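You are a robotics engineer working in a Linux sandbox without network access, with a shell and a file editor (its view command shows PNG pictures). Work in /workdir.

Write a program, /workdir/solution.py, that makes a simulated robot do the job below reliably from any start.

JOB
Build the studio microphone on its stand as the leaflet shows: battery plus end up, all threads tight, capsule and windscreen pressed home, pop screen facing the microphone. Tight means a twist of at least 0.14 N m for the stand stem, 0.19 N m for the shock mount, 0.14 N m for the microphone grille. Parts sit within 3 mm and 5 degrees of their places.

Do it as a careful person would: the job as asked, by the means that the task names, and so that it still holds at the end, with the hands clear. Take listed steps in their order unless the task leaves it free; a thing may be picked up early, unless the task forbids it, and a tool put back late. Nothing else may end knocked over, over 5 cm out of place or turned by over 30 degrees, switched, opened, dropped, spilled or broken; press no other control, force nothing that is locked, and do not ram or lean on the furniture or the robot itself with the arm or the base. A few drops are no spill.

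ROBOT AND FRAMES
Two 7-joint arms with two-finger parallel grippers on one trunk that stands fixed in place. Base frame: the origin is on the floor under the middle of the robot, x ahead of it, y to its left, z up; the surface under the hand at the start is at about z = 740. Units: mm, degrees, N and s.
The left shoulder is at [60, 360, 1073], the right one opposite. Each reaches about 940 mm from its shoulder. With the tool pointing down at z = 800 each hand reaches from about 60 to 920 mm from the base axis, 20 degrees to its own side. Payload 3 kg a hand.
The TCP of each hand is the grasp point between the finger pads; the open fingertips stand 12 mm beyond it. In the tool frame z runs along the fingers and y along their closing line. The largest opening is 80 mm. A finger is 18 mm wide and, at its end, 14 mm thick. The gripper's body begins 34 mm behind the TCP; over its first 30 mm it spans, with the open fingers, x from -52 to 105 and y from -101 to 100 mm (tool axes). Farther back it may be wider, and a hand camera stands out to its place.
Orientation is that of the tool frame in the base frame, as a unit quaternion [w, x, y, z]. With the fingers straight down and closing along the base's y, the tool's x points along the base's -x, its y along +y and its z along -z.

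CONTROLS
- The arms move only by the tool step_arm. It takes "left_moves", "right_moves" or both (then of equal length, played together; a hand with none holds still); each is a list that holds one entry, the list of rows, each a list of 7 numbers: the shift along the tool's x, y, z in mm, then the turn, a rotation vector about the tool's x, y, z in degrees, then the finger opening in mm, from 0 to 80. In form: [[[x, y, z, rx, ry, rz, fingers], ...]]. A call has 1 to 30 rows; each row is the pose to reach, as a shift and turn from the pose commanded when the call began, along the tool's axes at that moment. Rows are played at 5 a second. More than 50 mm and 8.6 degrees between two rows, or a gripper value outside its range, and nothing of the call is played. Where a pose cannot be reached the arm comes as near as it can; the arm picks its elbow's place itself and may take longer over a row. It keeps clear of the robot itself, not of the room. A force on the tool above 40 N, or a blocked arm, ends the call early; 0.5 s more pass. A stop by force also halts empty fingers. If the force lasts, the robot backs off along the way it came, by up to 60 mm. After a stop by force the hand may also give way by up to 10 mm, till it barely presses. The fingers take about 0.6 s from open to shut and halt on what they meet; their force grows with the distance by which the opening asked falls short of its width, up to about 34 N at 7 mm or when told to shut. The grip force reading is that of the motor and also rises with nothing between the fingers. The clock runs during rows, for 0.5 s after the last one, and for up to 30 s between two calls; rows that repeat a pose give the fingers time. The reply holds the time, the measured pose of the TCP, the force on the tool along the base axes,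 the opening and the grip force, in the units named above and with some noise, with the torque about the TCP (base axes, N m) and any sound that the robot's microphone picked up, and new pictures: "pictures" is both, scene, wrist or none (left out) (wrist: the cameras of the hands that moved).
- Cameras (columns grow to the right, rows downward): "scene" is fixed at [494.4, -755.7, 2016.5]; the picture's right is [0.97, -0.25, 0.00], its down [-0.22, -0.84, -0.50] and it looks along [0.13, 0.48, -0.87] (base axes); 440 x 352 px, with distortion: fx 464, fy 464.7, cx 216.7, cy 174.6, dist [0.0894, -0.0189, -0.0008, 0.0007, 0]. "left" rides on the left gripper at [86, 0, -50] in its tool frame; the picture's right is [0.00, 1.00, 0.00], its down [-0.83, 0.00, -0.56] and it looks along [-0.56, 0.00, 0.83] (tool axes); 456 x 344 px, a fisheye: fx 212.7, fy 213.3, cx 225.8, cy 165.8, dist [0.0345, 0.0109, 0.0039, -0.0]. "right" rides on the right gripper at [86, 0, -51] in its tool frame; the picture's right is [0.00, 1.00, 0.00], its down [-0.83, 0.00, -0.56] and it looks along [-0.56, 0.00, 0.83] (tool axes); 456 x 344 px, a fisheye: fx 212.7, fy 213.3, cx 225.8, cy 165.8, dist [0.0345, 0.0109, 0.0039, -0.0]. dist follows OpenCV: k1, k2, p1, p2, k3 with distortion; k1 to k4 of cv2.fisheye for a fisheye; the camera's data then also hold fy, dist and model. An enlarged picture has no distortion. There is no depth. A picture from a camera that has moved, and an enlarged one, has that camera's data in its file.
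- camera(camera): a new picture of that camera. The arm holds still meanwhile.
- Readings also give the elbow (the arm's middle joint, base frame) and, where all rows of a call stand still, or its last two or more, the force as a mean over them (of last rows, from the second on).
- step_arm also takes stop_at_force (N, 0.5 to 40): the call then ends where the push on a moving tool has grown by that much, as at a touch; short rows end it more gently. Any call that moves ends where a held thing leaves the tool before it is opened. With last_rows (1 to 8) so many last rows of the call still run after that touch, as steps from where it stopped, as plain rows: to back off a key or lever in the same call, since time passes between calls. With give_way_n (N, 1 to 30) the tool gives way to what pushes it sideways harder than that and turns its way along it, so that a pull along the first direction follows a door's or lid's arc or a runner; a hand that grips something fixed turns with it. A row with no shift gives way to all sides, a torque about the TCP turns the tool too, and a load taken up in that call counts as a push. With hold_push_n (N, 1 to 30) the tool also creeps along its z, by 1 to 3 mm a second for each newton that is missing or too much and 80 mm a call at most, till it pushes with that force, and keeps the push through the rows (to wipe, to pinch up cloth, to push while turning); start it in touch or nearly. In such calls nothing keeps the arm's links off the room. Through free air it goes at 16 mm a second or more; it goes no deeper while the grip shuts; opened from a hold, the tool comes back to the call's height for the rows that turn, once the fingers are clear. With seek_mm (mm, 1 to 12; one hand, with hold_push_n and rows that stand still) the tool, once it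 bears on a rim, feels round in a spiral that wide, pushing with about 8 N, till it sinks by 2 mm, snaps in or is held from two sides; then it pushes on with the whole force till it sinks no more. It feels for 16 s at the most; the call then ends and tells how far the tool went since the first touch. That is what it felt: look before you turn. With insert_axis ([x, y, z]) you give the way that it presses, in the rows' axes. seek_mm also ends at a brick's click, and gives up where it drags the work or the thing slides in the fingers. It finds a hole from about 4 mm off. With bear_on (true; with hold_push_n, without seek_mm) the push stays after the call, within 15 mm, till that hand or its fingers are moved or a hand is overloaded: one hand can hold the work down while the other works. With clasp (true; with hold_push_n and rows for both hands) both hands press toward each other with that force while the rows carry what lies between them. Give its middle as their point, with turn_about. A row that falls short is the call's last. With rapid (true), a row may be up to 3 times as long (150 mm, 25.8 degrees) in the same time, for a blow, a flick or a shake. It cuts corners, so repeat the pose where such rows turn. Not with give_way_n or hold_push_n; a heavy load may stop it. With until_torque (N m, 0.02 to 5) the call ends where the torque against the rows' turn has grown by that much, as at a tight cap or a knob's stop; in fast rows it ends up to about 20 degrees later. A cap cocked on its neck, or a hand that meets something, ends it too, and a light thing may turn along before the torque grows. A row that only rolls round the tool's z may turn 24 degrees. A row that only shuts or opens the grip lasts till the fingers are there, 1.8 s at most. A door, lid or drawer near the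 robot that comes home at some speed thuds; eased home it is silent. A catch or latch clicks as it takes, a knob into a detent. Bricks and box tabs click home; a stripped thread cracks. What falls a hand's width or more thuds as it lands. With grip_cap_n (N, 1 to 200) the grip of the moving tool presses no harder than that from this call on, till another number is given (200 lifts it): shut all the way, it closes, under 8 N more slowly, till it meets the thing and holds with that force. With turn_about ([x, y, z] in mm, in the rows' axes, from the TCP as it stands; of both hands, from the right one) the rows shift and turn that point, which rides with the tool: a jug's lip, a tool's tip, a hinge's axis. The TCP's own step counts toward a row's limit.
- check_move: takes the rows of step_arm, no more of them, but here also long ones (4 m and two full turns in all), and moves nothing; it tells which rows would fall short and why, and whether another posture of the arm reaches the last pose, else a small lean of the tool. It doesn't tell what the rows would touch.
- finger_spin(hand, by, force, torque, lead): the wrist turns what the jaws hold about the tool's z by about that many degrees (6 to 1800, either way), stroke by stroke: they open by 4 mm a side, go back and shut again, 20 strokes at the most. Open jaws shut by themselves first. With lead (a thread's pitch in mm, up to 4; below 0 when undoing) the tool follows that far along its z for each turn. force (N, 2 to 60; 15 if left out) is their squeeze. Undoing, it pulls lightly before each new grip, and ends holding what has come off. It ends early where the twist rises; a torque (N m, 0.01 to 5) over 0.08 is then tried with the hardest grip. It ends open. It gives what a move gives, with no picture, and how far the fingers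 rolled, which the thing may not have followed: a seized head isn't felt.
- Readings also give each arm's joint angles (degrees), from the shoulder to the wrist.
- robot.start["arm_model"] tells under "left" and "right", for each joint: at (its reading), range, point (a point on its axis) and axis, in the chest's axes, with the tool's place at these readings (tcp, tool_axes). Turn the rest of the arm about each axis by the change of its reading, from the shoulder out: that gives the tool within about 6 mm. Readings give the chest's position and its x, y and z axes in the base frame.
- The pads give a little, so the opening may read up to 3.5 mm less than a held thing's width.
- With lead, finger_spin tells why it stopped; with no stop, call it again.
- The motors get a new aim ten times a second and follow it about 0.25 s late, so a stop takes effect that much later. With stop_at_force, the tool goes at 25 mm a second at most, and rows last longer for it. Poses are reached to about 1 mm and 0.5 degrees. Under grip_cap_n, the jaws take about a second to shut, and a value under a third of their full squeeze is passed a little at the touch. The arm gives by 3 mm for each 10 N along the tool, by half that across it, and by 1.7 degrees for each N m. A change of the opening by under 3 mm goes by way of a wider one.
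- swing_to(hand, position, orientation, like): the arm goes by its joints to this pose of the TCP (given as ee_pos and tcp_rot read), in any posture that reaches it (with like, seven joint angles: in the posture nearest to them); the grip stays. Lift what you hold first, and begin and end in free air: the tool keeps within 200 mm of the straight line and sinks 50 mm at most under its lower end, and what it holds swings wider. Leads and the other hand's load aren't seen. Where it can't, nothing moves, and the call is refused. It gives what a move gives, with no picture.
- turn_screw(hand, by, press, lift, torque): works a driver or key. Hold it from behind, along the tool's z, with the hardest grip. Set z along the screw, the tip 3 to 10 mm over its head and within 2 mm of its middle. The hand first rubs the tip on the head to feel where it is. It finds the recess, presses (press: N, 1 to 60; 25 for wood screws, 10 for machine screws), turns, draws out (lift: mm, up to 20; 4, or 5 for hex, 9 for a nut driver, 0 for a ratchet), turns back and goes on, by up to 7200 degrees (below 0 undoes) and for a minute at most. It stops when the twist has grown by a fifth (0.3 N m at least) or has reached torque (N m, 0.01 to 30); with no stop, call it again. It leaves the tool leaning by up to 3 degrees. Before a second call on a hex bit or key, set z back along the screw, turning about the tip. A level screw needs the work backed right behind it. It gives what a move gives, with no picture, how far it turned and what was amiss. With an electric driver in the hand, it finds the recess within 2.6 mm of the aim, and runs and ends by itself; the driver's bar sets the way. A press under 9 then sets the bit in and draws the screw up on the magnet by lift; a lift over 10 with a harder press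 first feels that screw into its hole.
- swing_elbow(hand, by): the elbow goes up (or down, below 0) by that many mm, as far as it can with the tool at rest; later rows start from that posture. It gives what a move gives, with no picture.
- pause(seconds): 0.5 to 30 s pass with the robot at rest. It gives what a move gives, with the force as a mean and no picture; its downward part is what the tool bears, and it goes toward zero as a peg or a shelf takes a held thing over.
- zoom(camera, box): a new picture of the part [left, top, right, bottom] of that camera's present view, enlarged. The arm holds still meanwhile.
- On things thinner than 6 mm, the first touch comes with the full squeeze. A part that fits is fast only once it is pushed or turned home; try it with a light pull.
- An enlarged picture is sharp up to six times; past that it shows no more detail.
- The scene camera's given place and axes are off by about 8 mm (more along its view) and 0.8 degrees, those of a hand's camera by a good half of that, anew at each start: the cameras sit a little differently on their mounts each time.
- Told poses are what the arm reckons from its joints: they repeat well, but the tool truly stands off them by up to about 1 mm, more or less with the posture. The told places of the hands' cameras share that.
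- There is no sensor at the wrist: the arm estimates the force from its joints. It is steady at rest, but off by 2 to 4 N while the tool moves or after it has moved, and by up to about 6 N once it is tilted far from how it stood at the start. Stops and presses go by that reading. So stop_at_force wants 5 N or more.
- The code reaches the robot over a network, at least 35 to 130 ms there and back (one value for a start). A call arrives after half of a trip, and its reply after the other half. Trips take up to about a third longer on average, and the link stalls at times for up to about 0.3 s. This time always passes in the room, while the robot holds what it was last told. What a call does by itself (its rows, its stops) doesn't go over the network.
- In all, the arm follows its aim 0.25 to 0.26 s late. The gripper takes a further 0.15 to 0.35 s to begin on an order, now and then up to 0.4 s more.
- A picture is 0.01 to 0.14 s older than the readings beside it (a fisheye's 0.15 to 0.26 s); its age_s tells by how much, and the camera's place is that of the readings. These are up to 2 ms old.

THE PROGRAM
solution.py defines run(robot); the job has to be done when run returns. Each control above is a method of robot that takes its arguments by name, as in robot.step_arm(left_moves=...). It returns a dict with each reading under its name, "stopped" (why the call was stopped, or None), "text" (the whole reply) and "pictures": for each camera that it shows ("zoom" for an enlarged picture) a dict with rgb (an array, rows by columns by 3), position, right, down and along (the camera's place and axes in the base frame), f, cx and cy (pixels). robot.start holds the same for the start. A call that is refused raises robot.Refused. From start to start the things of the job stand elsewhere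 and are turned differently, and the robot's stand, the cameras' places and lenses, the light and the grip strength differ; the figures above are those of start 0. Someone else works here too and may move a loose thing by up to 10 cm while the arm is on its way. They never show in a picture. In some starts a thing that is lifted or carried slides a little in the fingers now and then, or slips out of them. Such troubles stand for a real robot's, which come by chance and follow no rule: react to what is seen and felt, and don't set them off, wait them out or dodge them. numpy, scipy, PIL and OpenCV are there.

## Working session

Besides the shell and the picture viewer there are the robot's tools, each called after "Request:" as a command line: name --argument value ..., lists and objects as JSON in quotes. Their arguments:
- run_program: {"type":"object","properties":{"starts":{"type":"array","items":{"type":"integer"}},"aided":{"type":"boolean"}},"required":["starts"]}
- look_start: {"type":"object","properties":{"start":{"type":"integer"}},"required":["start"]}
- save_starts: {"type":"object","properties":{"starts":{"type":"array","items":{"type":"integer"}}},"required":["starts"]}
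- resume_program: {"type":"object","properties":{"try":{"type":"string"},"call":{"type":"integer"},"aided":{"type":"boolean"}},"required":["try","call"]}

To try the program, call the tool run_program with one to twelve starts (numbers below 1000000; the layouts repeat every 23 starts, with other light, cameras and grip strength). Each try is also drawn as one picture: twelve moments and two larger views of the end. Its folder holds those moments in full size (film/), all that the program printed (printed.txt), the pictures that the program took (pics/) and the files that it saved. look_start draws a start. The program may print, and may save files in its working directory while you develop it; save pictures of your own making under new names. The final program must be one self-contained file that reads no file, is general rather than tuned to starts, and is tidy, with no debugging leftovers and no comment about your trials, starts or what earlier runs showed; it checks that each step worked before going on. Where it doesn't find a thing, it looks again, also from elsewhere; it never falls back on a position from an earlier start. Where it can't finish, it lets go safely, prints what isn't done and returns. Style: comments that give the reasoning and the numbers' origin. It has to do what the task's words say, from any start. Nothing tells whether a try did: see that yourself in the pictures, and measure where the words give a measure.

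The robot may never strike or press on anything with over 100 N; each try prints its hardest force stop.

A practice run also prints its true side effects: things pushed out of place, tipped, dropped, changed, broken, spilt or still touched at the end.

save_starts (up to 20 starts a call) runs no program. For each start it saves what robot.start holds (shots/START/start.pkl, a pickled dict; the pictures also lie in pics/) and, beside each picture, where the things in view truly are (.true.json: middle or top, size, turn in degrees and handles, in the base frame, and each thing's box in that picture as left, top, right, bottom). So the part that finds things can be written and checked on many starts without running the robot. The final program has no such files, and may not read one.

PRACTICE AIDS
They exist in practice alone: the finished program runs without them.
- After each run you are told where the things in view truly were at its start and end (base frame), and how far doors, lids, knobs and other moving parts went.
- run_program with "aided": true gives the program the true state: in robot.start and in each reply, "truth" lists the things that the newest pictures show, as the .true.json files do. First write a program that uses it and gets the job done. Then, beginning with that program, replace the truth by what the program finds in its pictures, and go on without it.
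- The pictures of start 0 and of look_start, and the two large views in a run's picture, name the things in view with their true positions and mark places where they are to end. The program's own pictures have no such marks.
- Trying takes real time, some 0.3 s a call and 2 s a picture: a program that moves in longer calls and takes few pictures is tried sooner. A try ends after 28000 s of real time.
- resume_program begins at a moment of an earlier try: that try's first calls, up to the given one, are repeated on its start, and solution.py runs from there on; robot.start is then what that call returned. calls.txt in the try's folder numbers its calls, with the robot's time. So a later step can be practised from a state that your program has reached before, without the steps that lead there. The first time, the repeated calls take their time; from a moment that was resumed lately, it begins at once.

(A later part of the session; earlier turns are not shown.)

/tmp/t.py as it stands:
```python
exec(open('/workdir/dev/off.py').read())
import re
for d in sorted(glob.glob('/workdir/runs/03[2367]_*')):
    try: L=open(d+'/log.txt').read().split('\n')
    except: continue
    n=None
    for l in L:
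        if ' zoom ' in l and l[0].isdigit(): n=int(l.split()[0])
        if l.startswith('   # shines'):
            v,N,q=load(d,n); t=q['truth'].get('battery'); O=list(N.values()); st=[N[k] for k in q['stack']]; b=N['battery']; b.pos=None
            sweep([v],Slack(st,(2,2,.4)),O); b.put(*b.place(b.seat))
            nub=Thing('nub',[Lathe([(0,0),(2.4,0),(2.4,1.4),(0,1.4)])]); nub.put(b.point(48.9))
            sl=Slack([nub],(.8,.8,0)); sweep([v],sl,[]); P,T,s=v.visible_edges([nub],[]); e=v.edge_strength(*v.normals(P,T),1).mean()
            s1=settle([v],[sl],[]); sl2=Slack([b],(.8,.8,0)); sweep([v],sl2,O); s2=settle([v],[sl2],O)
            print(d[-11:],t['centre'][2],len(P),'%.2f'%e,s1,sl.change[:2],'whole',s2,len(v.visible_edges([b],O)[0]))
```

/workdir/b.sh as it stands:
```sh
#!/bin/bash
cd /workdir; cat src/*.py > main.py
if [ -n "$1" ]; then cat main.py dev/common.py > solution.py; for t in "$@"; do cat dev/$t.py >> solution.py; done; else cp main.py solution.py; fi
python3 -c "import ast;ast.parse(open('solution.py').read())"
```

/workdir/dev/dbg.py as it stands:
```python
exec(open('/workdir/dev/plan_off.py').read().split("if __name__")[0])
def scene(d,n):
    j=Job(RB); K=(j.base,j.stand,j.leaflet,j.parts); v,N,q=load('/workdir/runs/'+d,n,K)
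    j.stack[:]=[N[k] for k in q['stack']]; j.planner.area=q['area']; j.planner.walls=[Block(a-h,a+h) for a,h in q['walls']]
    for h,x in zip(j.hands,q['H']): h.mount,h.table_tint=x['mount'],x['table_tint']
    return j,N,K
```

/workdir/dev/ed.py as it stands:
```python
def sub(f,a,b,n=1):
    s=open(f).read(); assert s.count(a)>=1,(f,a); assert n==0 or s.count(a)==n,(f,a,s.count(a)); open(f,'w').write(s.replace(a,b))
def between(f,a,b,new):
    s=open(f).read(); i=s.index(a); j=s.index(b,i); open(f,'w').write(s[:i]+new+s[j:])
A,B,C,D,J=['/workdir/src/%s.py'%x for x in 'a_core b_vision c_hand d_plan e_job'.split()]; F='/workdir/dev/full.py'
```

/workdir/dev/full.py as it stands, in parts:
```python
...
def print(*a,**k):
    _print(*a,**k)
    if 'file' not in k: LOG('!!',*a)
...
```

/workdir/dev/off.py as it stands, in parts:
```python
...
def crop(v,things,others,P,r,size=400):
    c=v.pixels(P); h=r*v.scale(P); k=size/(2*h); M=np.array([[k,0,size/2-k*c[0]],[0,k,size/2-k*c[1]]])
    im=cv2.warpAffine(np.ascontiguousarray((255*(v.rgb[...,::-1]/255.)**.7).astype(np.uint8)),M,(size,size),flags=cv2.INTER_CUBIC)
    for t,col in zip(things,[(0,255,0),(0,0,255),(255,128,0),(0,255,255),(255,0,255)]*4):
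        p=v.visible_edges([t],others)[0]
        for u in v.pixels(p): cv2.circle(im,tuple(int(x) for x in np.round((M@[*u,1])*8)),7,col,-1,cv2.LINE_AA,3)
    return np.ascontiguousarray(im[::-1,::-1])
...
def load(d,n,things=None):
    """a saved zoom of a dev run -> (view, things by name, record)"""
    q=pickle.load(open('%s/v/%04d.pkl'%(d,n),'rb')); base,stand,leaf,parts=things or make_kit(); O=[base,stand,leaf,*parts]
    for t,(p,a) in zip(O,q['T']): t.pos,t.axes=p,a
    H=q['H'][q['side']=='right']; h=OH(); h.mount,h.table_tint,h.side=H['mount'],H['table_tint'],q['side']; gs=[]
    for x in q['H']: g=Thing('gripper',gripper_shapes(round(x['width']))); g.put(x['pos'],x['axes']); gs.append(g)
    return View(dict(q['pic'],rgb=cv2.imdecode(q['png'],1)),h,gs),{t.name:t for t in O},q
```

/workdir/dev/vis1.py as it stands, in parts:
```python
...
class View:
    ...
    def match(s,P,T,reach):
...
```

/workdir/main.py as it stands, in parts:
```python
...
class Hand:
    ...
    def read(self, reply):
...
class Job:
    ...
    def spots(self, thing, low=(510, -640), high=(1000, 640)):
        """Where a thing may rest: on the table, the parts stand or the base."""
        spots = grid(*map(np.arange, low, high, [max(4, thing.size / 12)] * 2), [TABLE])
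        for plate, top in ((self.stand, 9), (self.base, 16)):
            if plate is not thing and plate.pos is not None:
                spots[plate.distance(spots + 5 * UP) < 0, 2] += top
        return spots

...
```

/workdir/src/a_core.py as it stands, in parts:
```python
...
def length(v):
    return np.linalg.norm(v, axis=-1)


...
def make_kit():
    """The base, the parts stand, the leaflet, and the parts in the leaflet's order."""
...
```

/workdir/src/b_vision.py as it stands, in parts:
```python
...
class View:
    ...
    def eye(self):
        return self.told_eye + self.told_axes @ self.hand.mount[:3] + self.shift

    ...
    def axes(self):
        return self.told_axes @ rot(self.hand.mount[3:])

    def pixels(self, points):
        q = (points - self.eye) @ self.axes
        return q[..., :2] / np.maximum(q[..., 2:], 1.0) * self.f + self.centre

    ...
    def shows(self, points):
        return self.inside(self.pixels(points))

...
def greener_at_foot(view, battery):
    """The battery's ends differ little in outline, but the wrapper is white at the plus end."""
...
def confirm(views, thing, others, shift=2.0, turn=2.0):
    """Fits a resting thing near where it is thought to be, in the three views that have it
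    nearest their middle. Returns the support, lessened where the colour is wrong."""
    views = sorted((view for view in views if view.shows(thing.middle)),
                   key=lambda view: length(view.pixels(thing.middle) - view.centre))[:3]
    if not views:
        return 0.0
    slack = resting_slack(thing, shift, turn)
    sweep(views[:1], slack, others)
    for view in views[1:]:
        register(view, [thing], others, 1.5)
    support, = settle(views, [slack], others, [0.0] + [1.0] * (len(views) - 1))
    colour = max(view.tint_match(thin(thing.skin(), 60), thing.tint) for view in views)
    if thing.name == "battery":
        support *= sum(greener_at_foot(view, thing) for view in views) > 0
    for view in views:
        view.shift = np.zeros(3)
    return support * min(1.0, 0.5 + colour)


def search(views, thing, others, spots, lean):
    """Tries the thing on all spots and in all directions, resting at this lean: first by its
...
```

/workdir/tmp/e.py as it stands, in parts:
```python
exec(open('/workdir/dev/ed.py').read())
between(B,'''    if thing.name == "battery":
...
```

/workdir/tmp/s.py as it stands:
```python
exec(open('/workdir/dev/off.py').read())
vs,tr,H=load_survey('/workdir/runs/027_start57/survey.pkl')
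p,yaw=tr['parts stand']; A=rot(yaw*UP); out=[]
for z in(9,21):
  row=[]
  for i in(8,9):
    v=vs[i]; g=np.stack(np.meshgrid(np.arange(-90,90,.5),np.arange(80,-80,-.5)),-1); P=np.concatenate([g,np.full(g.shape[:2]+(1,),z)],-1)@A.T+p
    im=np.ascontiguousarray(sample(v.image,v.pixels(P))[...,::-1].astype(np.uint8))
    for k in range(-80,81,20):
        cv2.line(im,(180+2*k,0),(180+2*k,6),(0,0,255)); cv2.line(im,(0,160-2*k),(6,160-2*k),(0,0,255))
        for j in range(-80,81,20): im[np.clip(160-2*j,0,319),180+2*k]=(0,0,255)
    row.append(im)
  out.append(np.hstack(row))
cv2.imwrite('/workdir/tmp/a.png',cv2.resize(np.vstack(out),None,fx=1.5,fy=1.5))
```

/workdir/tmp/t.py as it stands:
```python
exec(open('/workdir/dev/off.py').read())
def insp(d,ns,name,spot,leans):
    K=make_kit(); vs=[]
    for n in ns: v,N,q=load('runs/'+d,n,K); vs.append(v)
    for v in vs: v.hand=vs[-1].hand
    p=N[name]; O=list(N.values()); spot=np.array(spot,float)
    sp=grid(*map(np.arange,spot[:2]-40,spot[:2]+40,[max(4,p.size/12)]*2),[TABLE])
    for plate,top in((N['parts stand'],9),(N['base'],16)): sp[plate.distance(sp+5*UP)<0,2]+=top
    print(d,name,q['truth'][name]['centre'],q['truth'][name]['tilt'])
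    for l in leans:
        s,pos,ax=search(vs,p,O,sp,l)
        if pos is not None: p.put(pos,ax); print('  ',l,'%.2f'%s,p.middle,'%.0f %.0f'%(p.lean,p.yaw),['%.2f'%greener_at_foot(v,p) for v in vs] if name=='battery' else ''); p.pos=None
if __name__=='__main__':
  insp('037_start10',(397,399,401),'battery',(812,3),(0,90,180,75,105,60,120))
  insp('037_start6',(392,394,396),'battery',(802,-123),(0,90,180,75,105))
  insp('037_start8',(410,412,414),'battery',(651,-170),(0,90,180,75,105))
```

```bash
cd /workdir && grep -m2 "# battery" runs/036_start11/log.txt; python3 - <<'E'
exec(open('/workdir/dev/off.py').read())
import re
d='runs/036_start11'; L=open(d+'/log.txt').read().split('\n')
ns=[int(l.split()[0]) for l in L if re.match(r'\d+ zoom',l)]
k=[i for i,l in enumerate(L) if l.startswith('>> CK add stem')][0]; n0=int(L[k].split()[-1])
ck=[n for n in ns if n>n0][0]; v,N0,q0=load(d,ck); b0=N0['battery']; ims=[]
print(b0.pos,b0.lean)
for n in [n for n in ns if n<n0][:14]:
    v,N,q=load(d,n); v.hand.mount=q0['H'][q['side']=='right']['mount']
    if v.shows(b0.middle): ims.append(crop(v,[b0],[],b0.middle,60)); print(n,greener_at_foot(v,b0),v.pixels(b0.middle))
cv2.imwrite('tmp/m.jpg',np.hstack(ims))
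E
```

```text
   # battery [602.53  65.75 739.95] yaw 0.0 lean 0 true [606.0, 66.0] z740.0 yaw -147.0 tilt 0
   # battery [786.68  49.67 873.  ] yaw -89.8 lean 0 true [790.0, 51.0] z873.0 yaw -161.0 tilt 0
[602.53  65.75 739.95] 1.4787793334710982e-06
9 -0.21799394 [111.91 166.13]
12 -0.23879477 [292.93 166.75]
24 0.36758626 [286.94 170.17]
```

View /workdir/tmp/m.jpg

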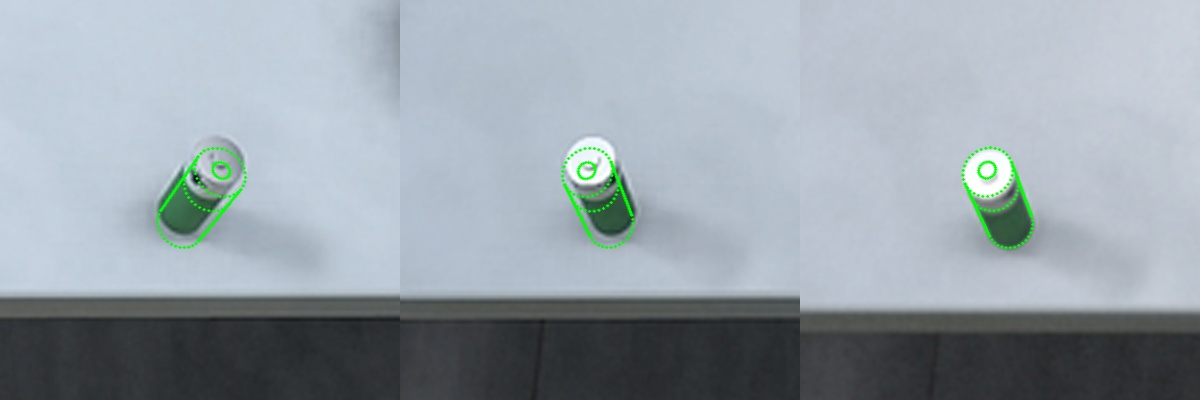

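```bash
cd /workdir && python3 - <<'E'
exec(open('/workdir/dev/ed.py').read())
sub(B,'''    if thing.name == "battery":
        support *= sum(greener_at_foot(view, thing) for view in views) > 0
''','''    if thing.name == "battery" and sum(greener_at_foot(view, thing) for view in views) < 0:
        support /= 2
''')
E
./b.sh full; cat > tmp/t3.py <<'E'
exec(open('/workdir/dev/dbg.py').read())
import re
for d in sorted(glob.glob('runs/03[67]_*')):
    L=open(d+'/log.txt').read().split('\n')
    ns=[int(l.split()[0]) for l in L if re.match(r'\d+ zoom',l)]
    k=[i for i,l in enumerate(L) if l.startswith('>> CK add stem')][0]; n0=int(L[k].split()[-1])
    ck=[n for n in ns if n>n0][0]; j,N,K=scene(d[5:],ck); vs=[]; K2=make_kit()
    for n in ns[:14]:
        v,_,q=load(d,n,K2); v.hand=j.hands[q['side']=='right']
        if v.axes[2,2]<-.6 or True: vs.append(v)
    vs=[v for v in vs if abs(((np.array([700,v.eye[1],740])-v.eye)@v.axes)[2])>0 and length(v.pixels(np.array([700,v.eye[1],740]))-np.array(v.rgb.shape[1::-1])/2)<90]
    b=N['battery']; was=b.pos; b.pos=None
    s,pos,ax=search(vs,b,j.things,j.spots(b),0); print(d,len(vs),'%.2f'%s,pos,was)
E
python3 tmp/t3.py
```

```text
runs/036_start11 8 0.92 [602.53  65.75 739.95] [602.53  65.75 739.95]
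runs/036_start14 8 0.94 [ 674.79 -124.79  739.99] [ 674.79 -124.79  739.99]
runs/036_start17 8 0.89 [ 815.6  -188.45  749.03] [ 815.6  -188.45  749.03]
runs/036_start20 8 0.89 [619.16  82.01 739.96] [619.16  82.01 739.96]
runs/036_start3 8 0.92 [773.55 -95.78 739.92] [773.55 -95.78 739.92]
runs/036_start4 8 0.93 [ 801.28 -251.39  739.9 ] [ 801.28 -251.39  739.9 ]
runs/036_start5 8 0.93 [ 592.1  -197.15  739.88] [ 592.1  -197.15  739.88]
runs/036_start9 8 0.97 [ 902.24 -277.19  739.96] [ 902.24 -277.19  739.96]
runs/037_start10 8 0.93 [ 866.64 -218.52  739.97] [ 866.64 -218.52  739.97]
runs/037_start12 8 0.94 [ 772.88 -101.35  739.88] [ 772.88 -101.35  739.88]
runs/037_start6 8 0.89 [835.52 -95.   740.03] [835.52 -95.   740.03]
runs/037_start8 8 0.90 [ 562.51 -417.78  739.93] [ 562.51 -417.78  739.93]
```

```bash
cd /workdir; tail -c 300 solution.py
```

```text
st['n']); robot.start=st['start']
    j=Job(robot); restore(j,st)
    for h in j.hands: h.read(now)
    if PRE: PRE(j)
    for p in j.parts:
        if p in j.stack: continue
        j.persist(j.add,p)
        j.stack.append(p); j.restack(); print('in place:',p.name)
    for h in j.hands: j.park(h)
```

Request:
run_program --starts '[5,11,13,14,15,16,18,19,20,21,22,10]' --aided true

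```text
start 5: the program ran to its end; ended at 1221 s after 568 calls; force stops 0; side effects: none; picture: runs/038_start5/film.png
truly, at the start (base frame, mm): microphone body middle [810.0, -303.0, 806.0], turned -73.0 degrees; name cube middle [747.0, 323.0, 755.0], turned -76.0 degrees; green battery middle [591.0, -198.0, 765.0], turned 44.0 degrees; orange channel ring middle [856.0, 292.0, 744.0], turned 72.0 degrees; square post middle [849.0, -338.0, 819.0], turned -90.0 degrees; pop screen middle [819.0, -396.0, 824.0], turned -90.0 degrees; stand stem middle [773.0, 139.0, 765.0], turned 132.0 degrees; shock mount middle [699.0, 159.0, 765.0], turned -169.0 degrees; microphone capsule middle [670.0, -386.0, 756.0], turned 170.0 degrees; microphone grille middle [602.0, 337.0, 765.0], turned 2.0 degrees; red windscreen middle [845.0, 163.0, 767.0], turned -100.0 degrees; microphone stand base middle [740.0, -25.0, 760.0], turned -90.0 degrees
truly, at the end (base frame, mm): microphone body middle [742.0, 1.0, 875.0], turned 49.0 degrees; name cube middle [742.0, 2.0, 865.0], turned -88.0 degrees; green battery middle [743.0, 1.0, 898.0], turned 69.0 degrees; orange channel ring middle [742.0, 1.0, 920.0], turned 63.0 degrees; square post middle [741.0, -73.0, 826.0], turned -2.0 degrees; pop screen middle [741.0, -73.0, 931.0], turned -91.0 degrees; stand stem middle [742.0, 2.0, 786.0], turned 105.0 degrees; shock mount middle [742.0, 2.0, 825.0], turned 162.0 degrees; microphone capsule middle [742.0, 1.0, 941.0], turned 82.0 degrees; microphone grille middle [742.0, 1.0, 950.0], turned -99.0 degrees; red windscreen middle [742.0, 1.0, 965.0], turned -127.0 degrees; brass collar middle [680.0, -565.0, 749.0], turned -90.0 degrees
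in place: stem
setback: the shock mount slipped out of the fingers
in place: shock mount
in place: body
in place: name cube
in place: battery
in place: ring
setback: the capsule is not where it was
in place: capsule
in place: grille
in place: windscreen
in place: post
in place: pop screen

start 11: the simulator could not run this start; take another

start 13: the program ran to its end; ended at 1083 s after 495 calls; force stops 0; side effects: none; picture: runs/038_start13/film.png
truly, at the start (base frame, mm): microphone body middle [766.0, -112.0, 797.0], turned 112.0 degrees; name cube middle [868.0, 255.0, 755.0], turned -40.0 degrees; green battery middle [649.0, -99.0, 765.0], turned 173.0 degrees; orange channel ring middle [719.0, 381.0, 744.0], turned 17.0 degrees; square post middle [748.0, -255.0, 819.0], turned -103.0 degrees; pop screen middle [706.0, -305.0, 824.0], turned -103.0 degrees; stand stem middle [673.0, 135.0, 765.0], turned -148.0 degrees; shock mount middle [781.0, 219.0, 765.0], turned 169.0 degrees; microphone capsule middle [686.0, 64.0, 756.0], turned 55.0 degrees; microphone grille middle [658.0, 345.0, 765.0], turned 8.0 degrees; red windscreen middle [680.0, 250.0, 767.0], turned -38.0 degrees; microphone parts stand middle [712.0, -241.0, 764.0], turned -103.0 degrees; microphone stand base middle [790.0, 25.0, 760.0], turned -90.0 degrees; clear tube middle [830.0, -475.0, 815.0], turned -90.0 degrees
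truly, at the end (base frame, mm): microphone body middle [790.0, 50.0, 875.0], turned 142.0 degrees; name cube middle [790.0, 50.0, 865.0], turned 0.0 degrees; green battery middle [790.0, 50.0, 898.0], turned 173.0 degrees; orange channel ring middle [790.0, 49.0, 920.0], turned -24.0 degrees; square post middle [790.0, -25.0, 826.0], turned 0.0 degrees; pop screen middle [790.0, -24.0, 931.0], turned -90.0 degrees; stand stem middle [790.0, 50.0, 786.0], turned -152.0 degrees; shock mount middle [790.0, 50.0, 825.0], turned 139.0 degrees; microphone capsule middle [790.0, 50.0, 941.0], turned 40.0 degrees; microphone grille middle [790.0, 50.0, 950.0], turned -95.0 degrees; red windscreen middle [790.0, 50.0, 965.0], turned -68.0 degrees
in place: stem
in place: shock mount
in place: body
setback: the name cube is not where it was
in place: name cube
in place: battery
in place: ring
in place: capsule
in place: grille
in place: windscreen
in place: post
in place: pop screen

start 14: the simulator could not run this start; take another

start 15: the program ran to its end; ended at 1003 s after 453 calls; force stops 0; side effects: none; picture: runs/038_start15/film.png
truly, at the start (base frame, mm): microphone body middle [600.0, 16.0, 797.0], turned -91.0 degrees; name cube middle [614.0, 282.0, 755.0], turned 101.0 degrees; green battery middle [644.0, 50.0, 765.0], turned 83.0 degrees; orange channel ring middle [794.0, 556.0, 744.0], turned 86.0 degrees; square post middle [850.0, -39.0, 819.0], turned -84.0 degrees; pop screen middle [826.0, -100.0, 824.0], turned -84.0 degrees; stand stem middle [662.0, 341.0, 765.0], turned -177.0 degrees; shock mount middle [784.0, 348.0, 765.0], turned 114.0 degrees; microphone capsule middle [688.0, -188.0, 756.0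], turned -161.0 degrees; microphone grille middle [647.0, 457.0, 765.0], turned 142.0 degrees; red windscreen middle [600.0, 163.0, 767.0], turned -137.0 degrees; clear tube middle [780.0, -325.0, 815.0], turned -90.0 degrees; brass collar middle [680.0, -365.0, 749.0], turned -90.0 degrees; microphone stand base middle [740.0, 175.0, 760.0], turned -90.0 degrees; striped drum middle [785.0, -415.0, 799.0], turned -90.0 degrees; microphone parts stand middle [812.0, -37.0, 764.0], turned -84.0 degrees
truly, at the end (base frame, mm): microphone body middle [740.0, 200.0, 875.0], turned -107.0 degrees; name cube middle [741.0, 200.0, 865.0], turned 89.0 degrees; green battery middle [741.0, 200.0, 898.0], turned 66.0 degrees; orange channel ring middle [740.0, 201.0, 920.0], turned -31.0 degrees; square post middle [739.0, 126.0, 826.0], turned 0.0 degrees; pop screen middle [739.0, 126.0, 931.0], turned -91.0 degrees; stand stem middle [740.0, 200.0, 786.0], turned 87.0 degrees; shock mount middle [740.0, 200.0, 825.0], turned 54.0 degrees; microphone capsule middle [740.0, 200.0, 941.0], turned -147.0 degrees; microphone grille middle [740.0, 200.0, 950.0], turned 86.0 degrees; red windscreen middle [740.0, 200.0, 965.0], turned -162.0 degrees; top bush middle [680.0, -465.0, 748.0], turned -90.0 degrees
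in place: stem
in place: shock mount
in place: body
in place: name cube
in place: battery
in place: ring
in place: capsule
in place: grille
in place: windscreen
in place: post
in place: pop screen

start 16: the program ran to its end; ended at 1062 s after 517 calls; force stops 0; side effects: none; picture: runs/038_start16/film.png
truly, at the start (base frame, mm): microphone body middle [624.0, -296.0, 797.0], turned -34.0 degrees; name cube middle [755.0, 232.0, 755.0], turned -151.0 degrees; green battery middle [771.0, -215.0, 774.0], turned 157.0 degrees; orange channel ring middle [576.0, 412.0, 744.0], turned -103.0 degrees; square post middle [793.0, -285.0, 819.0], turned -98.0 degrees; pop screen middle [756.0, -338.0, 824.0], turned -98.0 degrees; stand stem middle [840.0, 113.0, 765.0], turned 70.0 degrees; shock mount middle [601.0, 197.0, 765.0], turned -141.0 degrees; microphone capsule middle [633.0, -191.0, 756.0], turned -151.0 degrees; microphone grille middle [651.0, 431.0, 765.0], turned -25.0 degrees; red windscreen middle [664.0, 304.0, 767.0], turned 146.0 degrees; microphone stand base middle [740.0, 25.0, 760.0], turned -90.0 degrees; microphone parts stand middle [756.0, -274.0, 764.0], turned -98.0 degrees; clear tube middle [780.0, -475.0, 815.0], turned -90.0 degrees; brass collar middle [680.0, -515.0, 749.0], turned -90.0 degrees
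truly, at the end (base frame, mm): microphone body middle [741.0, 50.0, 875.0], turned -4.0 degrees; name cube middle [741.0, 50.0, 865.0], turned 179.0 degrees; green battery middle [741.0, 50.0, 898.0], turned -133.0 degrees; orange channel ring middle [741.0, 50.0, 920.0], turned -158.0 degrees; square post middle [740.0, -25.0, 826.0], turned 0.0 degrees; pop screen middle [740.0, -25.0, 931.0], turned -90.0 degrees; stand stem middle [741.0, 50.0, 786.0], turned 44.0 degrees; shock mount middle [741.0, 50.0, 825.0], turned -138.0 degrees; microphone capsule middle [741.0, 50.0, 941.0], turned -151.0 degrees; microphone grille middle [741.0, 50.0, 950.0], turned -140.0 degrees; red windscreen middle [741.0, 50.0, 966.0], turned 110.0 degrees; brass collar middle [680.0, -515.0, 749.0], turned -90.0 degrees; top bush middle [680.0, -615.0, 748.0], turned -90.0 degrees
in place: stem
in place: shock mount
in place: body
setback: the name cube is not where it was
in place: name cube
in place: battery
in place: ring
in place: capsule
in place: grille
in place: windscreen
in place: post
in place: pop screen

start 18: the simulator could not run this start; take another

start 19: the simulator could not run this start; take another

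start 20: the program ran to its end; ended at 1158 s after 547 calls; force stops 0; side effects: none; picture: runs/038_start20/film.png
truly, at the start (base frame, mm): microphone body middle [750.0, 221.0, 797.0], turned -110.0 degrees; name cube middle [833.0, 426.0, 755.0], turned 116.0 degrees; green battery middle [620.0, 84.0, 765.0], turned -107.0 degrees; orange channel ring middle [644.0, 470.0, 744.0], turned -175.0 degrees; square post middle [784.0, -222.0, 819.0], turned -99.0 degrees; pop screen middle [746.0, -275.0, 824.0], turned -99.0 degrees; stand stem middle [822.0, 318.0, 765.0], turned -128.0 degrees; shock mount middle [625.0, -31.0, 765.0], turned 88.0 degrees; microphone capsule middle [734.0, -57.0, 756.0], turned -121.0 degrees; microphone grille middle [683.0, 368.0, 765.0], turned 106.0 degrees; red windscreen middle [575.0, 273.0, 767.0], turned 129.0 degrees; microphone parts stand middle [748.0, -210.0, 764.0], turned -99.0 degrees; clear tube middle [780.0, -425.0, 815.0], turned -90.0 degrees; brass collar middle [680.0, -465.0, 749.0], turned -90.0 degrees; microphone stand base middle [740.0, 75.0, 760.0], turned -90.0 degrees; striped drum middle [785.0, -515.0, 799.0], turned -90.0 degrees
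truly, at the end (base frame, mm): microphone body middle [741.0, 100.0, 875.0], turned -142.0 degrees; name cube middle [741.0, 100.0, 865.0], turned 86.0 degrees; green battery middle [740.0, 100.0, 898.0], turned -123.0 degrees; orange channel ring middle [741.0, 100.0, 920.0], turned 68.0 degrees; square post middle [741.0, 25.0, 826.0], turned 0.0 degrees; pop screen middle [741.0, 25.0, 931.0], turned -90.0 degrees; stand stem middle [741.0, 100.0, 786.0], turned -174.0 degrees; shock mount middle [741.0, 100.0, 825.0], turned 83.0 degrees; microphone capsule middle [741.0, 100.0, 941.0], turned -127.0 degrees; microphone grille middle [741.0, 100.0, 950.0], turned -1.0 degrees; red windscreen middle [741.0, 100.0, 965.0], turned 100.0 degrees; top bush middle [680.0, -565.0, 748.0], turned -90.0 degrees; brass collar middle [680.0, -465.0, 749.0], turned -90.0 degrees
in place: stem
in place: shock mount
in place: body
in place: name cube
in place: battery
in place: ring
in place: capsule
setback: the grille is not where it was
in place: grille
in place: windscreen
in place: post
in place: pop screen

start 21: the simulator could not run this start; take another

start 22: the program ran to its end; ended at 1082 s after 515 calls; force stops 0; side effects: none; picture: runs/038_start22/film.png
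truly, at the start (base frame, mm): microphone body middle [903.0, -174.0, 797.0], turned 156.0 degrees; name cube middle [677.0, 264.0, 755.0], turned -6.0 degrees; green battery middle [652.0, -259.0, 774.0], turned -39.0 degrees; orange channel ring middle [666.0, 348.0, 744.0], turned -172.0 degrees; square post middle [679.0, -274.0, 819.0], turned -94.0 degrees; pop screen middle [645.0, -330.0, 824.0], turned -94.0 degrees; stand stem middle [585.0, 199.0, 765.0], turned 128.0 degrees; shock mount middle [754.0, 155.0, 765.0], turned -82.0 degrees; microphone capsule middle [845.0, -234.0, 756.0], turned 50.0 degrees; microphone grille middle [582.0, 72.0, 765.0], turned 44.0 degrees; red windscreen middle [797.0, 289.0, 767.0], turned 85.0 degrees; microphone parts stand middle [642.0, -265.0, 764.0], turned -94.0 degrees; microphone stand base middle [740.0, -25.0, 760.0], turned -90.0 degrees; clear tube middle [780.0, -525.0, 815.0], turned -90.0 degrees
truly, at the end (base frame, mm): microphone body middle [739.0, -1.0, 875.0], turned 173.0 degrees; name cube middle [740.0, 0.0, 865.0], turned -1.0 degrees; green battery middle [739.0, -1.0, 898.0], turned -53.0 degrees; orange channel ring middle [739.0, -1.0, 920.0], turned 84.0 degrees; square post middle [739.0, -75.0, 826.0], turned 0.0 degrees; pop screen middle [739.0, -76.0, 931.0], turned -90.0 degrees; stand stem middle [740.0, 0.0, 786.0], turned 115.0 degrees; shock mount middle [740.0, 0.0, 825.0], turned -106.0 degrees; microphone capsule middle [739.0, -1.0, 941.0], turned 66.0 degrees; microphone grille middle [739.0, -1.0, 950.0], turned 31.0 degrees; red windscreen middle [739.0, -1.0, 965.0], turned 50.0 degrees; brass collar middle [680.0, -565.0, 749.0], turned -90.0 degrees
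setback: the stem slipped out of the fingers
in place: stem
in place: shock mount
in place: body
in place: name cube
in place: battery
in place: ring
in place: capsule
in place: grille
in place: windscreen
in place: post
in place: pop screen

start 10: the program ran to its end; ended at 1477 s after 610 calls; force stops 0; side effects: bp tube tipped; bp tube was pushed out of place; picture: runs/038_start10/film.png
truly, at the start (base frame, mm): microphone body middle [652.0, -377.0, 797.0], turned -166.0 degrees; name cube middle [830.0, 220.0, 755.0], turned -21.0 degrees; green battery middle [868.0, -217.0, 765.0], turned -4.0 degrees; orange channel ring middle [591.0, 241.0, 744.0], turned -85.0 degrees; square post middle [740.0, -196.0, 819.0], turned -90.0 degrees; pop screen middle [710.0, -254.0, 824.0], turned -90.0 degrees; stand stem middle [768.0, 362.0, 765.0], turned -116.0 degrees; shock mount middle [672.0, 369.0, 765.0], turned -133.0 degrees; microphone capsule middle [605.0, -27.0, 756.0], turned -114.0 degrees; microphone grille middle [652.0, 271.0, 765.0], turned -18.0 degrees; red windscreen middle [609.0, 72.0, 767.0], turned -106.0 degrees; microphone stand base middle [740.0, 75.0, 760.0], turned -90.0 degrees; microphone parts stand middle [703.0, -190.0, 764.0], turned -90.0 degrees; brass collar middle [680.0, -465.0, 749.0], turned -90.0 degrees; clear tube middle [780.0, -425.0, 815.0], turned -90.0 degrees; top bush middle [680.0, -565.0, 748.0], turned -90.0 degrees
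truly, at the end (base frame, mm): microphone body middle [740.0, 100.0, 875.0], turned -88.0 degrees; name cube middle [740.0, 100.0, 865.0], turned 2.0 degrees; green battery middle [741.0, 100.0, 898.0], turned -32.0 degrees; orange channel ring middle [741.0, 100.0, 920.0], turned -147.0 degrees; square post middle [636.0, 12.0, 755.0], turned -89.0 degrees; pop screen middle [781.0, -119.0, 824.0], turned -26.0 degrees; stand stem middle [740.0, 100.0, 786.0], turned -156.0 degrees; shock mount middle [740.0, 100.0, 825.0], turned 124.0 degrees; microphone capsule middle [740.0, 100.0, 941.0], turned -135.0 degrees; microphone grille middle [740.0, 100.0, 950.0], turned -83.0 degrees; red windscreen middle [740.0, 100.0, 965.0], turned -119.0 degrees; top bush middle [680.0, -565.0, 748.0], turned -90.0 degrees; brass collar middle [680.0, -465.0, 749.0], turned -90.0 degrees
in place: stem
in place: shock mount
in place: body
in place: name cube
in place: battery
in place: ring
in place: capsule
in place: grille
in place: windscreen
setback: the post or its place is not where it should be
setback: no hand can take the post where it is
setback: the post is not where it was
setback: no hand can take the post where it is
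setback: no hand can take the post where it is
setback: the post is not to be seen
not done: post, pop screen
```

```bash
cd /workdir; ls runs | grep 038; for s in 11 14 18 19 21; do echo == $s; ls runs/038_start$s | head -5; tail -3 runs/038_start$s/log.txt | cut -c1-200; done; free -m; df -h /workdir | tail -1; python3 dev/s.py runs/038_start10
```

```text
038_start10
038_start11
038_start13
038_start14
038_start15
038_start16
038_start18
038_start19
038_start20
038_start21
038_start22
038_start5
== 11
fit_001.jpg
fit_002.jpg
log.txt
pics
printed.txt
   # post [ 748.6  -274.54  748.68] yaw -91.1 lean 0 true [753.0, -275.0, 819.0] z749.0 yaw -91.0 tilt 0
   # pop screen [ 717.69 -331.82  770.72] yaw -91.0 lean 0 true [722.0, -332.0, 824.0] z771.0 yaw -91.0 tilt 0
   # mounts [ 0.33 -0.96  8.46  0.02  0.12 -0.14] [ 0.76 -0.55  3.64  0.02  0.61  0.04]
== 14
fit_001.jpg
fit_002.jpg
log.txt
pics
printed.txt
   # find_leaflet leaflet [0.55] [1018.97  102.92  740.  ] -1.0
   # find_leaflet leaflet [0.43] [1018.48  235.89  740.  ] 0.5
   # find_leaflet leaflet [0.53] [1021.12  275.01  740.  ] -1.5
== 18
fit_001.jpg
fit_002.jpg
log.txt
pics
printed.txt
   # find_leaflet leaflet [0.64] [960.58  98.92 740.  ] -1.2
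   # find_leaflet leaflet [0.64] [960.59  98.92 740.  ] -1.1
   # find_leaflet leaflet [0.32] [959.94 218.78 740.  ] 0.8
== 19
fit_001.jpg
fit_002.jpg
log.txt
pics
printed.txt
   # find_leaflet leaflet [0.74] [1011.58  179.07  740.  ] -0.7
   # find_leaflet leaflet [0.73] [1011.24  179.03  740.  ] -0.7
   # find_leaflet leaflet [0.51] [1013.39  271.41  740.  ] -1.3
== 21
fit_001.jpg
fit_002.jpg
log.txt
pics
printed.txt
   # find_leaflet leaflet [0.74] [913.5 247.6 740. ] -3.0
   # find_leaflet leaflet [0.74] [913.49 247.6  740.  ] -3.0
   # find_leaflet leaflet [0.71] [918.6  337.94 740.  ] -3.1
               total        used        free      shared  buff/cache   available
Mem:            3984         334        3656          13         226        3650
Swap:              0           0           0
/dev/vda        252G  4.5G   77G   6% /
===== runs/038_start10 610 calls
            
 stem        @48 l15 t0 p0.84 a0.67/0.81 a0.69/0.76 <66 stopped in row 8 (left hand): the force on the tool changed by as much> L+5.2 L+5.3 T(0.34 0.34 0.35) L+0.4
 shock mount @110 l19 t0 p0.73 a0.77/0.67 a0.73/0.63 L+4.6 L+4.8 T(0.32 0.34 0.33 0.35) L+1.2
 body        @173 r27 t10 p0.87 a0.91/0.79 a0.98/0.78 L-0.9
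 name cube   @199 l41 t0 p0.99 a0.95/0.94 a0.95/0.93 L+0.2
 battery     @225 r39 t10 p0.89 a0.78/0.92 a0.8/0.9 shines True true [740.0, 101.0, 898.0] z873.0 yaw 1.0 tilt 0 L+0.0
 ring        @255 l25 t0 p0.73 a0.81/0.92 a0.8/0.92 L-0.0
 capsule     @279 l14 t0 p0.88 a0.74/0.93 a0.72/0.91 L-0.1
 grille      @304 l14 t0 p0.95 a0.82/0.98 a0.87/0.97 L+2.1 L+2.3 T(0.14 0.32 0.36 0.38) L-0.6
 windscreen  @379 l11 t0 p0.75 a0.81/0.9 a0.82/0.81 L+0.7
 post        @406 r64 t18 p0.85 a0.22/0.73 
      !! setback: the post or its place is not where it should be
      SETDOWN <425 stopped in row 4 (right hand): the force on the tool changed by as muc> ABSENT 
      !! setback: no hand can take the post where it is
      ABSENT r101 t42 
      !! setback: the post is not where it was
      ABSENT 
      !! setback: no hand can take the post where it is
      ABSENT 
      !! setback: no hand can take the post where it is
      ABSENT 
      !! setback: the post is not to be seen
      
      !! not done: post, pop screen
     
```

View /workdir/runs/038_start10/film.png

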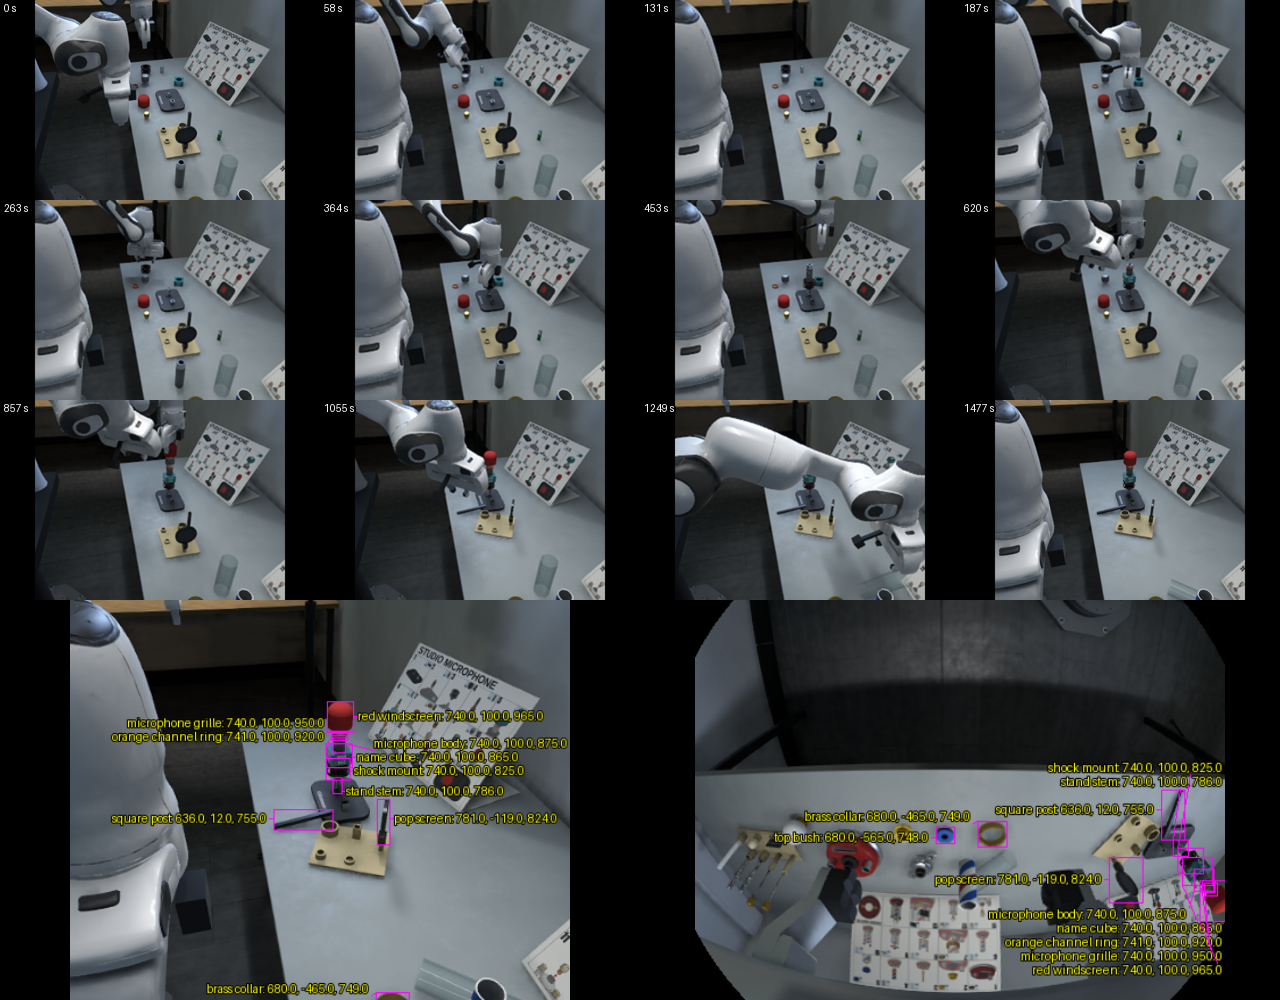

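```bash
cd /workdir && for s in 5 11 13 14 15 16 18 19 20 21 22 10; do echo $s $(grep -m1 -o "cpu [0-9]* [0-9:]*" runs/038_start$s/log.txt) $(stat -c %y runs/038_start$s/log.txt | cut -c12-19); done; dmesg 2>/dev/null | tail -8; awk '/>> CK add post/{f=1} f' runs/038_start10/log.txt | head -60 | cut -c1-250
```

```text
5 cpu 0 02:42:49 03:39:39
11 cpu 0 02:42:55 02:50:29
13 cpu 0 02:42:10 03:33:58
14 cpu 0 02:43:42 02:49:09
15 cpu 0 02:42:09 03:30:24
16 cpu 0 02:42:47 03:34:19
18 cpu 0 02:43:41 02:48:55
19 cpu 1 02:43:39 02:49:03
20 cpu 0 02:42:03 03:33:22
21 cpu 0 02:42:50 02:48:10
22 cpu 0 02:43:47 03:34:29
10 cpu 0 02:42:03 03:43:26
>> CK add post 406
>> fit post right cost 64 pick [ 738.33 -197.76  868.53   -0.66   18.  ] place [740.75  24.31 876.    90.17  18.  ] lift 0 tcp [  0.   0. 120.] op 24 cpu 191 03:26:58
>> pick post right cost 64 pick [ 738.33 -197.76  868.53   -0.66   18.  ] place [740.75  24.31 876.    90.17  18.  ] lift 0 tcp [  0.   0. 120.] op 24 cpu 191 03:26:58
407 step_ l 879.5 [398.5, 539.9, 1080.2] F [0.9, 1.4, -0.4] T 0.01 w 70.8 [-12, -31, -15, 147, -8, 63, -21]
408 step_ r 880.8 [559.8, -115.3, 1099.7] F [-2.2, -2.2, 0.5] T 0.02 w 23.6 [28, -10, -3, 134, 20, 33, -40]
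409 step_ r 883.8 [723.3, -198.3, 915.4] F [-1.9, -2.6, 0.6] T -0.12 w 23.6 [24, 28, -11, 111, 0, 25, 16]
410 zoom r
   # pick fit_046 [0.85] ('post', array([ 1.27, -0.31,  0.05,  0.  ,  0.  ,  0.12])) shift [-0.  0. -0.]
411 step_ r 885.3 [727.0, -197.7, 907.0] F [-2.2, -2.1, 1.0] T 0.03 w 23.6 [24, 29, -10, 110, 0, 24, 16]
412 step_ r 888.0 [739.3, -198.0, 868.3] F [-1.6, -1.6, 1.5] T 0.01 w 23.6 [23, 35, -10, 107, 1, 21, 15]
413 step_ r 889.4 [739.2, -197.5, 868.3] F [-2.0, -0.6, 0.7] T 0.0 w 9.6 [23, 35, -10, 106, 1, 22, 16]
414 step_ r 891.1 [739.1, -198.0, 898.7] F [-1.5, -2.6, -1.9] T -0.06 w 9.2 [24, 32, -10, 107, 0, 25, 16]
415 step_ r 895.2 [740.3, 24.3, 954.2] F [-1.7, -1.8, 1.0] T 0.02 w 9.2 [10, 48, 24, 70, -2, 56, -64]
416 zoom r
   # check_unmoved base [0.82] [740.24  73.84 740.02] -90.4
417 step_ r 896.9 [740.1, 24.5, 919.8] F [-2.0, -1.9, -0.3] T 0.11 w 9.2 [11, 50, 24, 71, -3, 53, -64]
418 step_ l 900.6 [556.3, 243.0, 1006.5] F [0.8, 0.2, 0.4] T 0.03 w 70.8 [16, -5, -4, 138, 10, 39, -46]
>> look_at_stack    cpu 192 03:27:42
419 zoom r
420 zoom l
   # align fit_047 [0.22 0.73] ('post', array([ 0.14,  0.01,  0.46,  0.18,  0.16, -0.  ])) ('base', array([-0.  ,  0.05, -0.39, -0.  , -0.  , -0.42])) shift [-1.49 -1.95 -0.27]
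   # off [  0.71 -18.63  26.98] lean 8.2 skew 0.4 held_at [ 16.26   0.36 -11.37] true [746.0, 4.0, 846.0] z777.0 yaw 1.0 tilt 18
!! setback: the post or its place is not where it should be
>> withdraw cpu 193 03:27:48
421 step_ l 903.1 [556.2, 243.0, 1006.5] F [1.0, 0.2, 0.2] T 0.01 w 79.6 [16, -5, -4, 138, 11, 39, -46]
422 step_ l 905.2 [549.0, 252.6, 1065.4] F [-0.1, 1.2, -0.2] T 0.07 w 79.6 [15, -12, -4, 135, 9, 48, -45]
423 step_ l 908.8 [399.0, 539.5, 1080.7] F [-0.8, 0.7, 2.6] T 0.03 w 79.6 [-12, -31, -14, 146, -8, 63, -21]
>> put_aside right cpu 193 03:28:02
>> set_down right   cpu 193 03:28:02
424 step_ r 913.0 [576.0, 10.3, 880.3] F [-0.6, -1.7, 0.3] T -0.05 w 9.4 [55, 26, -19, 119, -8, 22, 46]
425 step_ r 914.6 [575.8, 10.4, 880.2] F [-0.9, -1.2, 0.6] T -0.1 w 9.2 [55, 26, -19, 119, -8, 21, 46] stopped in row 4 (right hand): the force on the tool changed by as much as was asked; the commanded pose now lies on the row's line, as far along a
426 step_ r 915.9 [575.8, 10.3, 880.1] F [-0.6, -1.3, -0.3] T -0.13 w 24.4 [55, 26, -19, 119, -8, 21, 46]
427 step_ r 917.6 [559.8, 9.7, 927.6] F [-1.9, -2.7, -1.0] T 0.0 w 24.4 [58, 19, -21, 122, -10, 26, 48]
428 step_ r 923.0 [398.7, -540.3, 1077.9] F [-1.3, -1.8, -0.6] T 0.02 w 24.4 [25, -43, -46, 145, -31, 71, -1]
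429 swing r 924.9 [398.7, -539.9, 1078.0] F [-1.7, -2.1, 0.1] T -0.02 w 24.4 [-9, -31, -17, 146, -10, 64, -20]
>> survey cpu 193 03:28:26
430 step_ l 927.2 [619.9, 469.3, 1100.0] F [0.2, 1.4, 0.2] T -0.07 w 79.6 [-4, 3, -8, 111, 1, 67, -11]
431 zoom l
432 step_ l 929.6 [619.2, 290.0, 1099.5] F [-0.3, 0.5, 1.0] T -0.07 w 79.6 [6, 2, 2, 112, 0, 66, 7]
433 zoom l
434 step_ l 932.2 [620.6, 110.0, 1100.3] F [0.5, 1.1, 0.4] T -0.04 w 79.6 [15, 10, 10, 101, -2, 69, 26]
435 zoom l
436 step_ l 934.7 [619.3, -70.0, 1099.8] F [0.5, 1.5, 0.7] T -0.06 w 79.6 [28, 30, 14, 73, -7, 78, 41]
437 zoom l
438 step_ l 940.8 [400.7, 540.5, 1076.5] F [0.2, -0.3, 0.7] T -0.1 w 79.6 [-6, -31, -20, 147, -11, 63, -19]
439 step_ l 941.9 [400.7, 539.5, 1080.1] F [0.7, 0.6, -0.8] T -0.05 w 79.6 [-6, -31, -20, 146, -11, 64, -18]
440 step_ r 944.4 [620.2, -471.0, 1100.4] F [-1.6, -1.0, -0.5] T -0.17 w 24.4 [0, 3, -11, 111, 1, 66, -11]
441 zoom r
442 step_ r 946.8 [619.2, -290.4, 1099.8] F [-1.8, -1.7, -0.1] T -0.08 w 24.4 [9, 2, -2, 112, 0, 66, 7]
443 zoom r
444 step_ r 949.3 [620.1, -109.7, 1100.3] F [-2.3, -2.3, -0.1] T 0.02 w 24.4 [18, 11, 6, 101, -1, 69, 25]
445 zoom r
446 step_ r 951.7 [619.9, 70.0, 1099.3] F [-2.0, -2.0, -0.4] T -0.04 w 24.4 [30, 29, 11, 74, -6, 78, 40]
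447 zoom r
448 step_ r 958.3 [401.1, -540.5, 1077.3] F [-1.5, -1.5, 0.2] T 0.11 w 24.4 [-3, -32, -23, 146, -13, 64, -17]
   # search parts stand 8 0 0.71 [ 719.66 -100.5   739.06] 13s [431]
   # search post 8 0 0.58 [ 983.25 -424.27  740.01] 4s [431]
   # base [739.13  72.93 740.  ] yaw -90.0 lean 0 true [740.0, 75.0, 760.0] z740.0 yaw -90.0 tilt 0
   # parts stand [ 719.66 -100.5   739.06] yaw -25.5 lean 0 true [720.0, -98.0, 764.0] z740.0 yaw -26.0 tilt 0
   # leaflet [966.13 175.96 740.  ] yaw 14.1 lean 30 None
```

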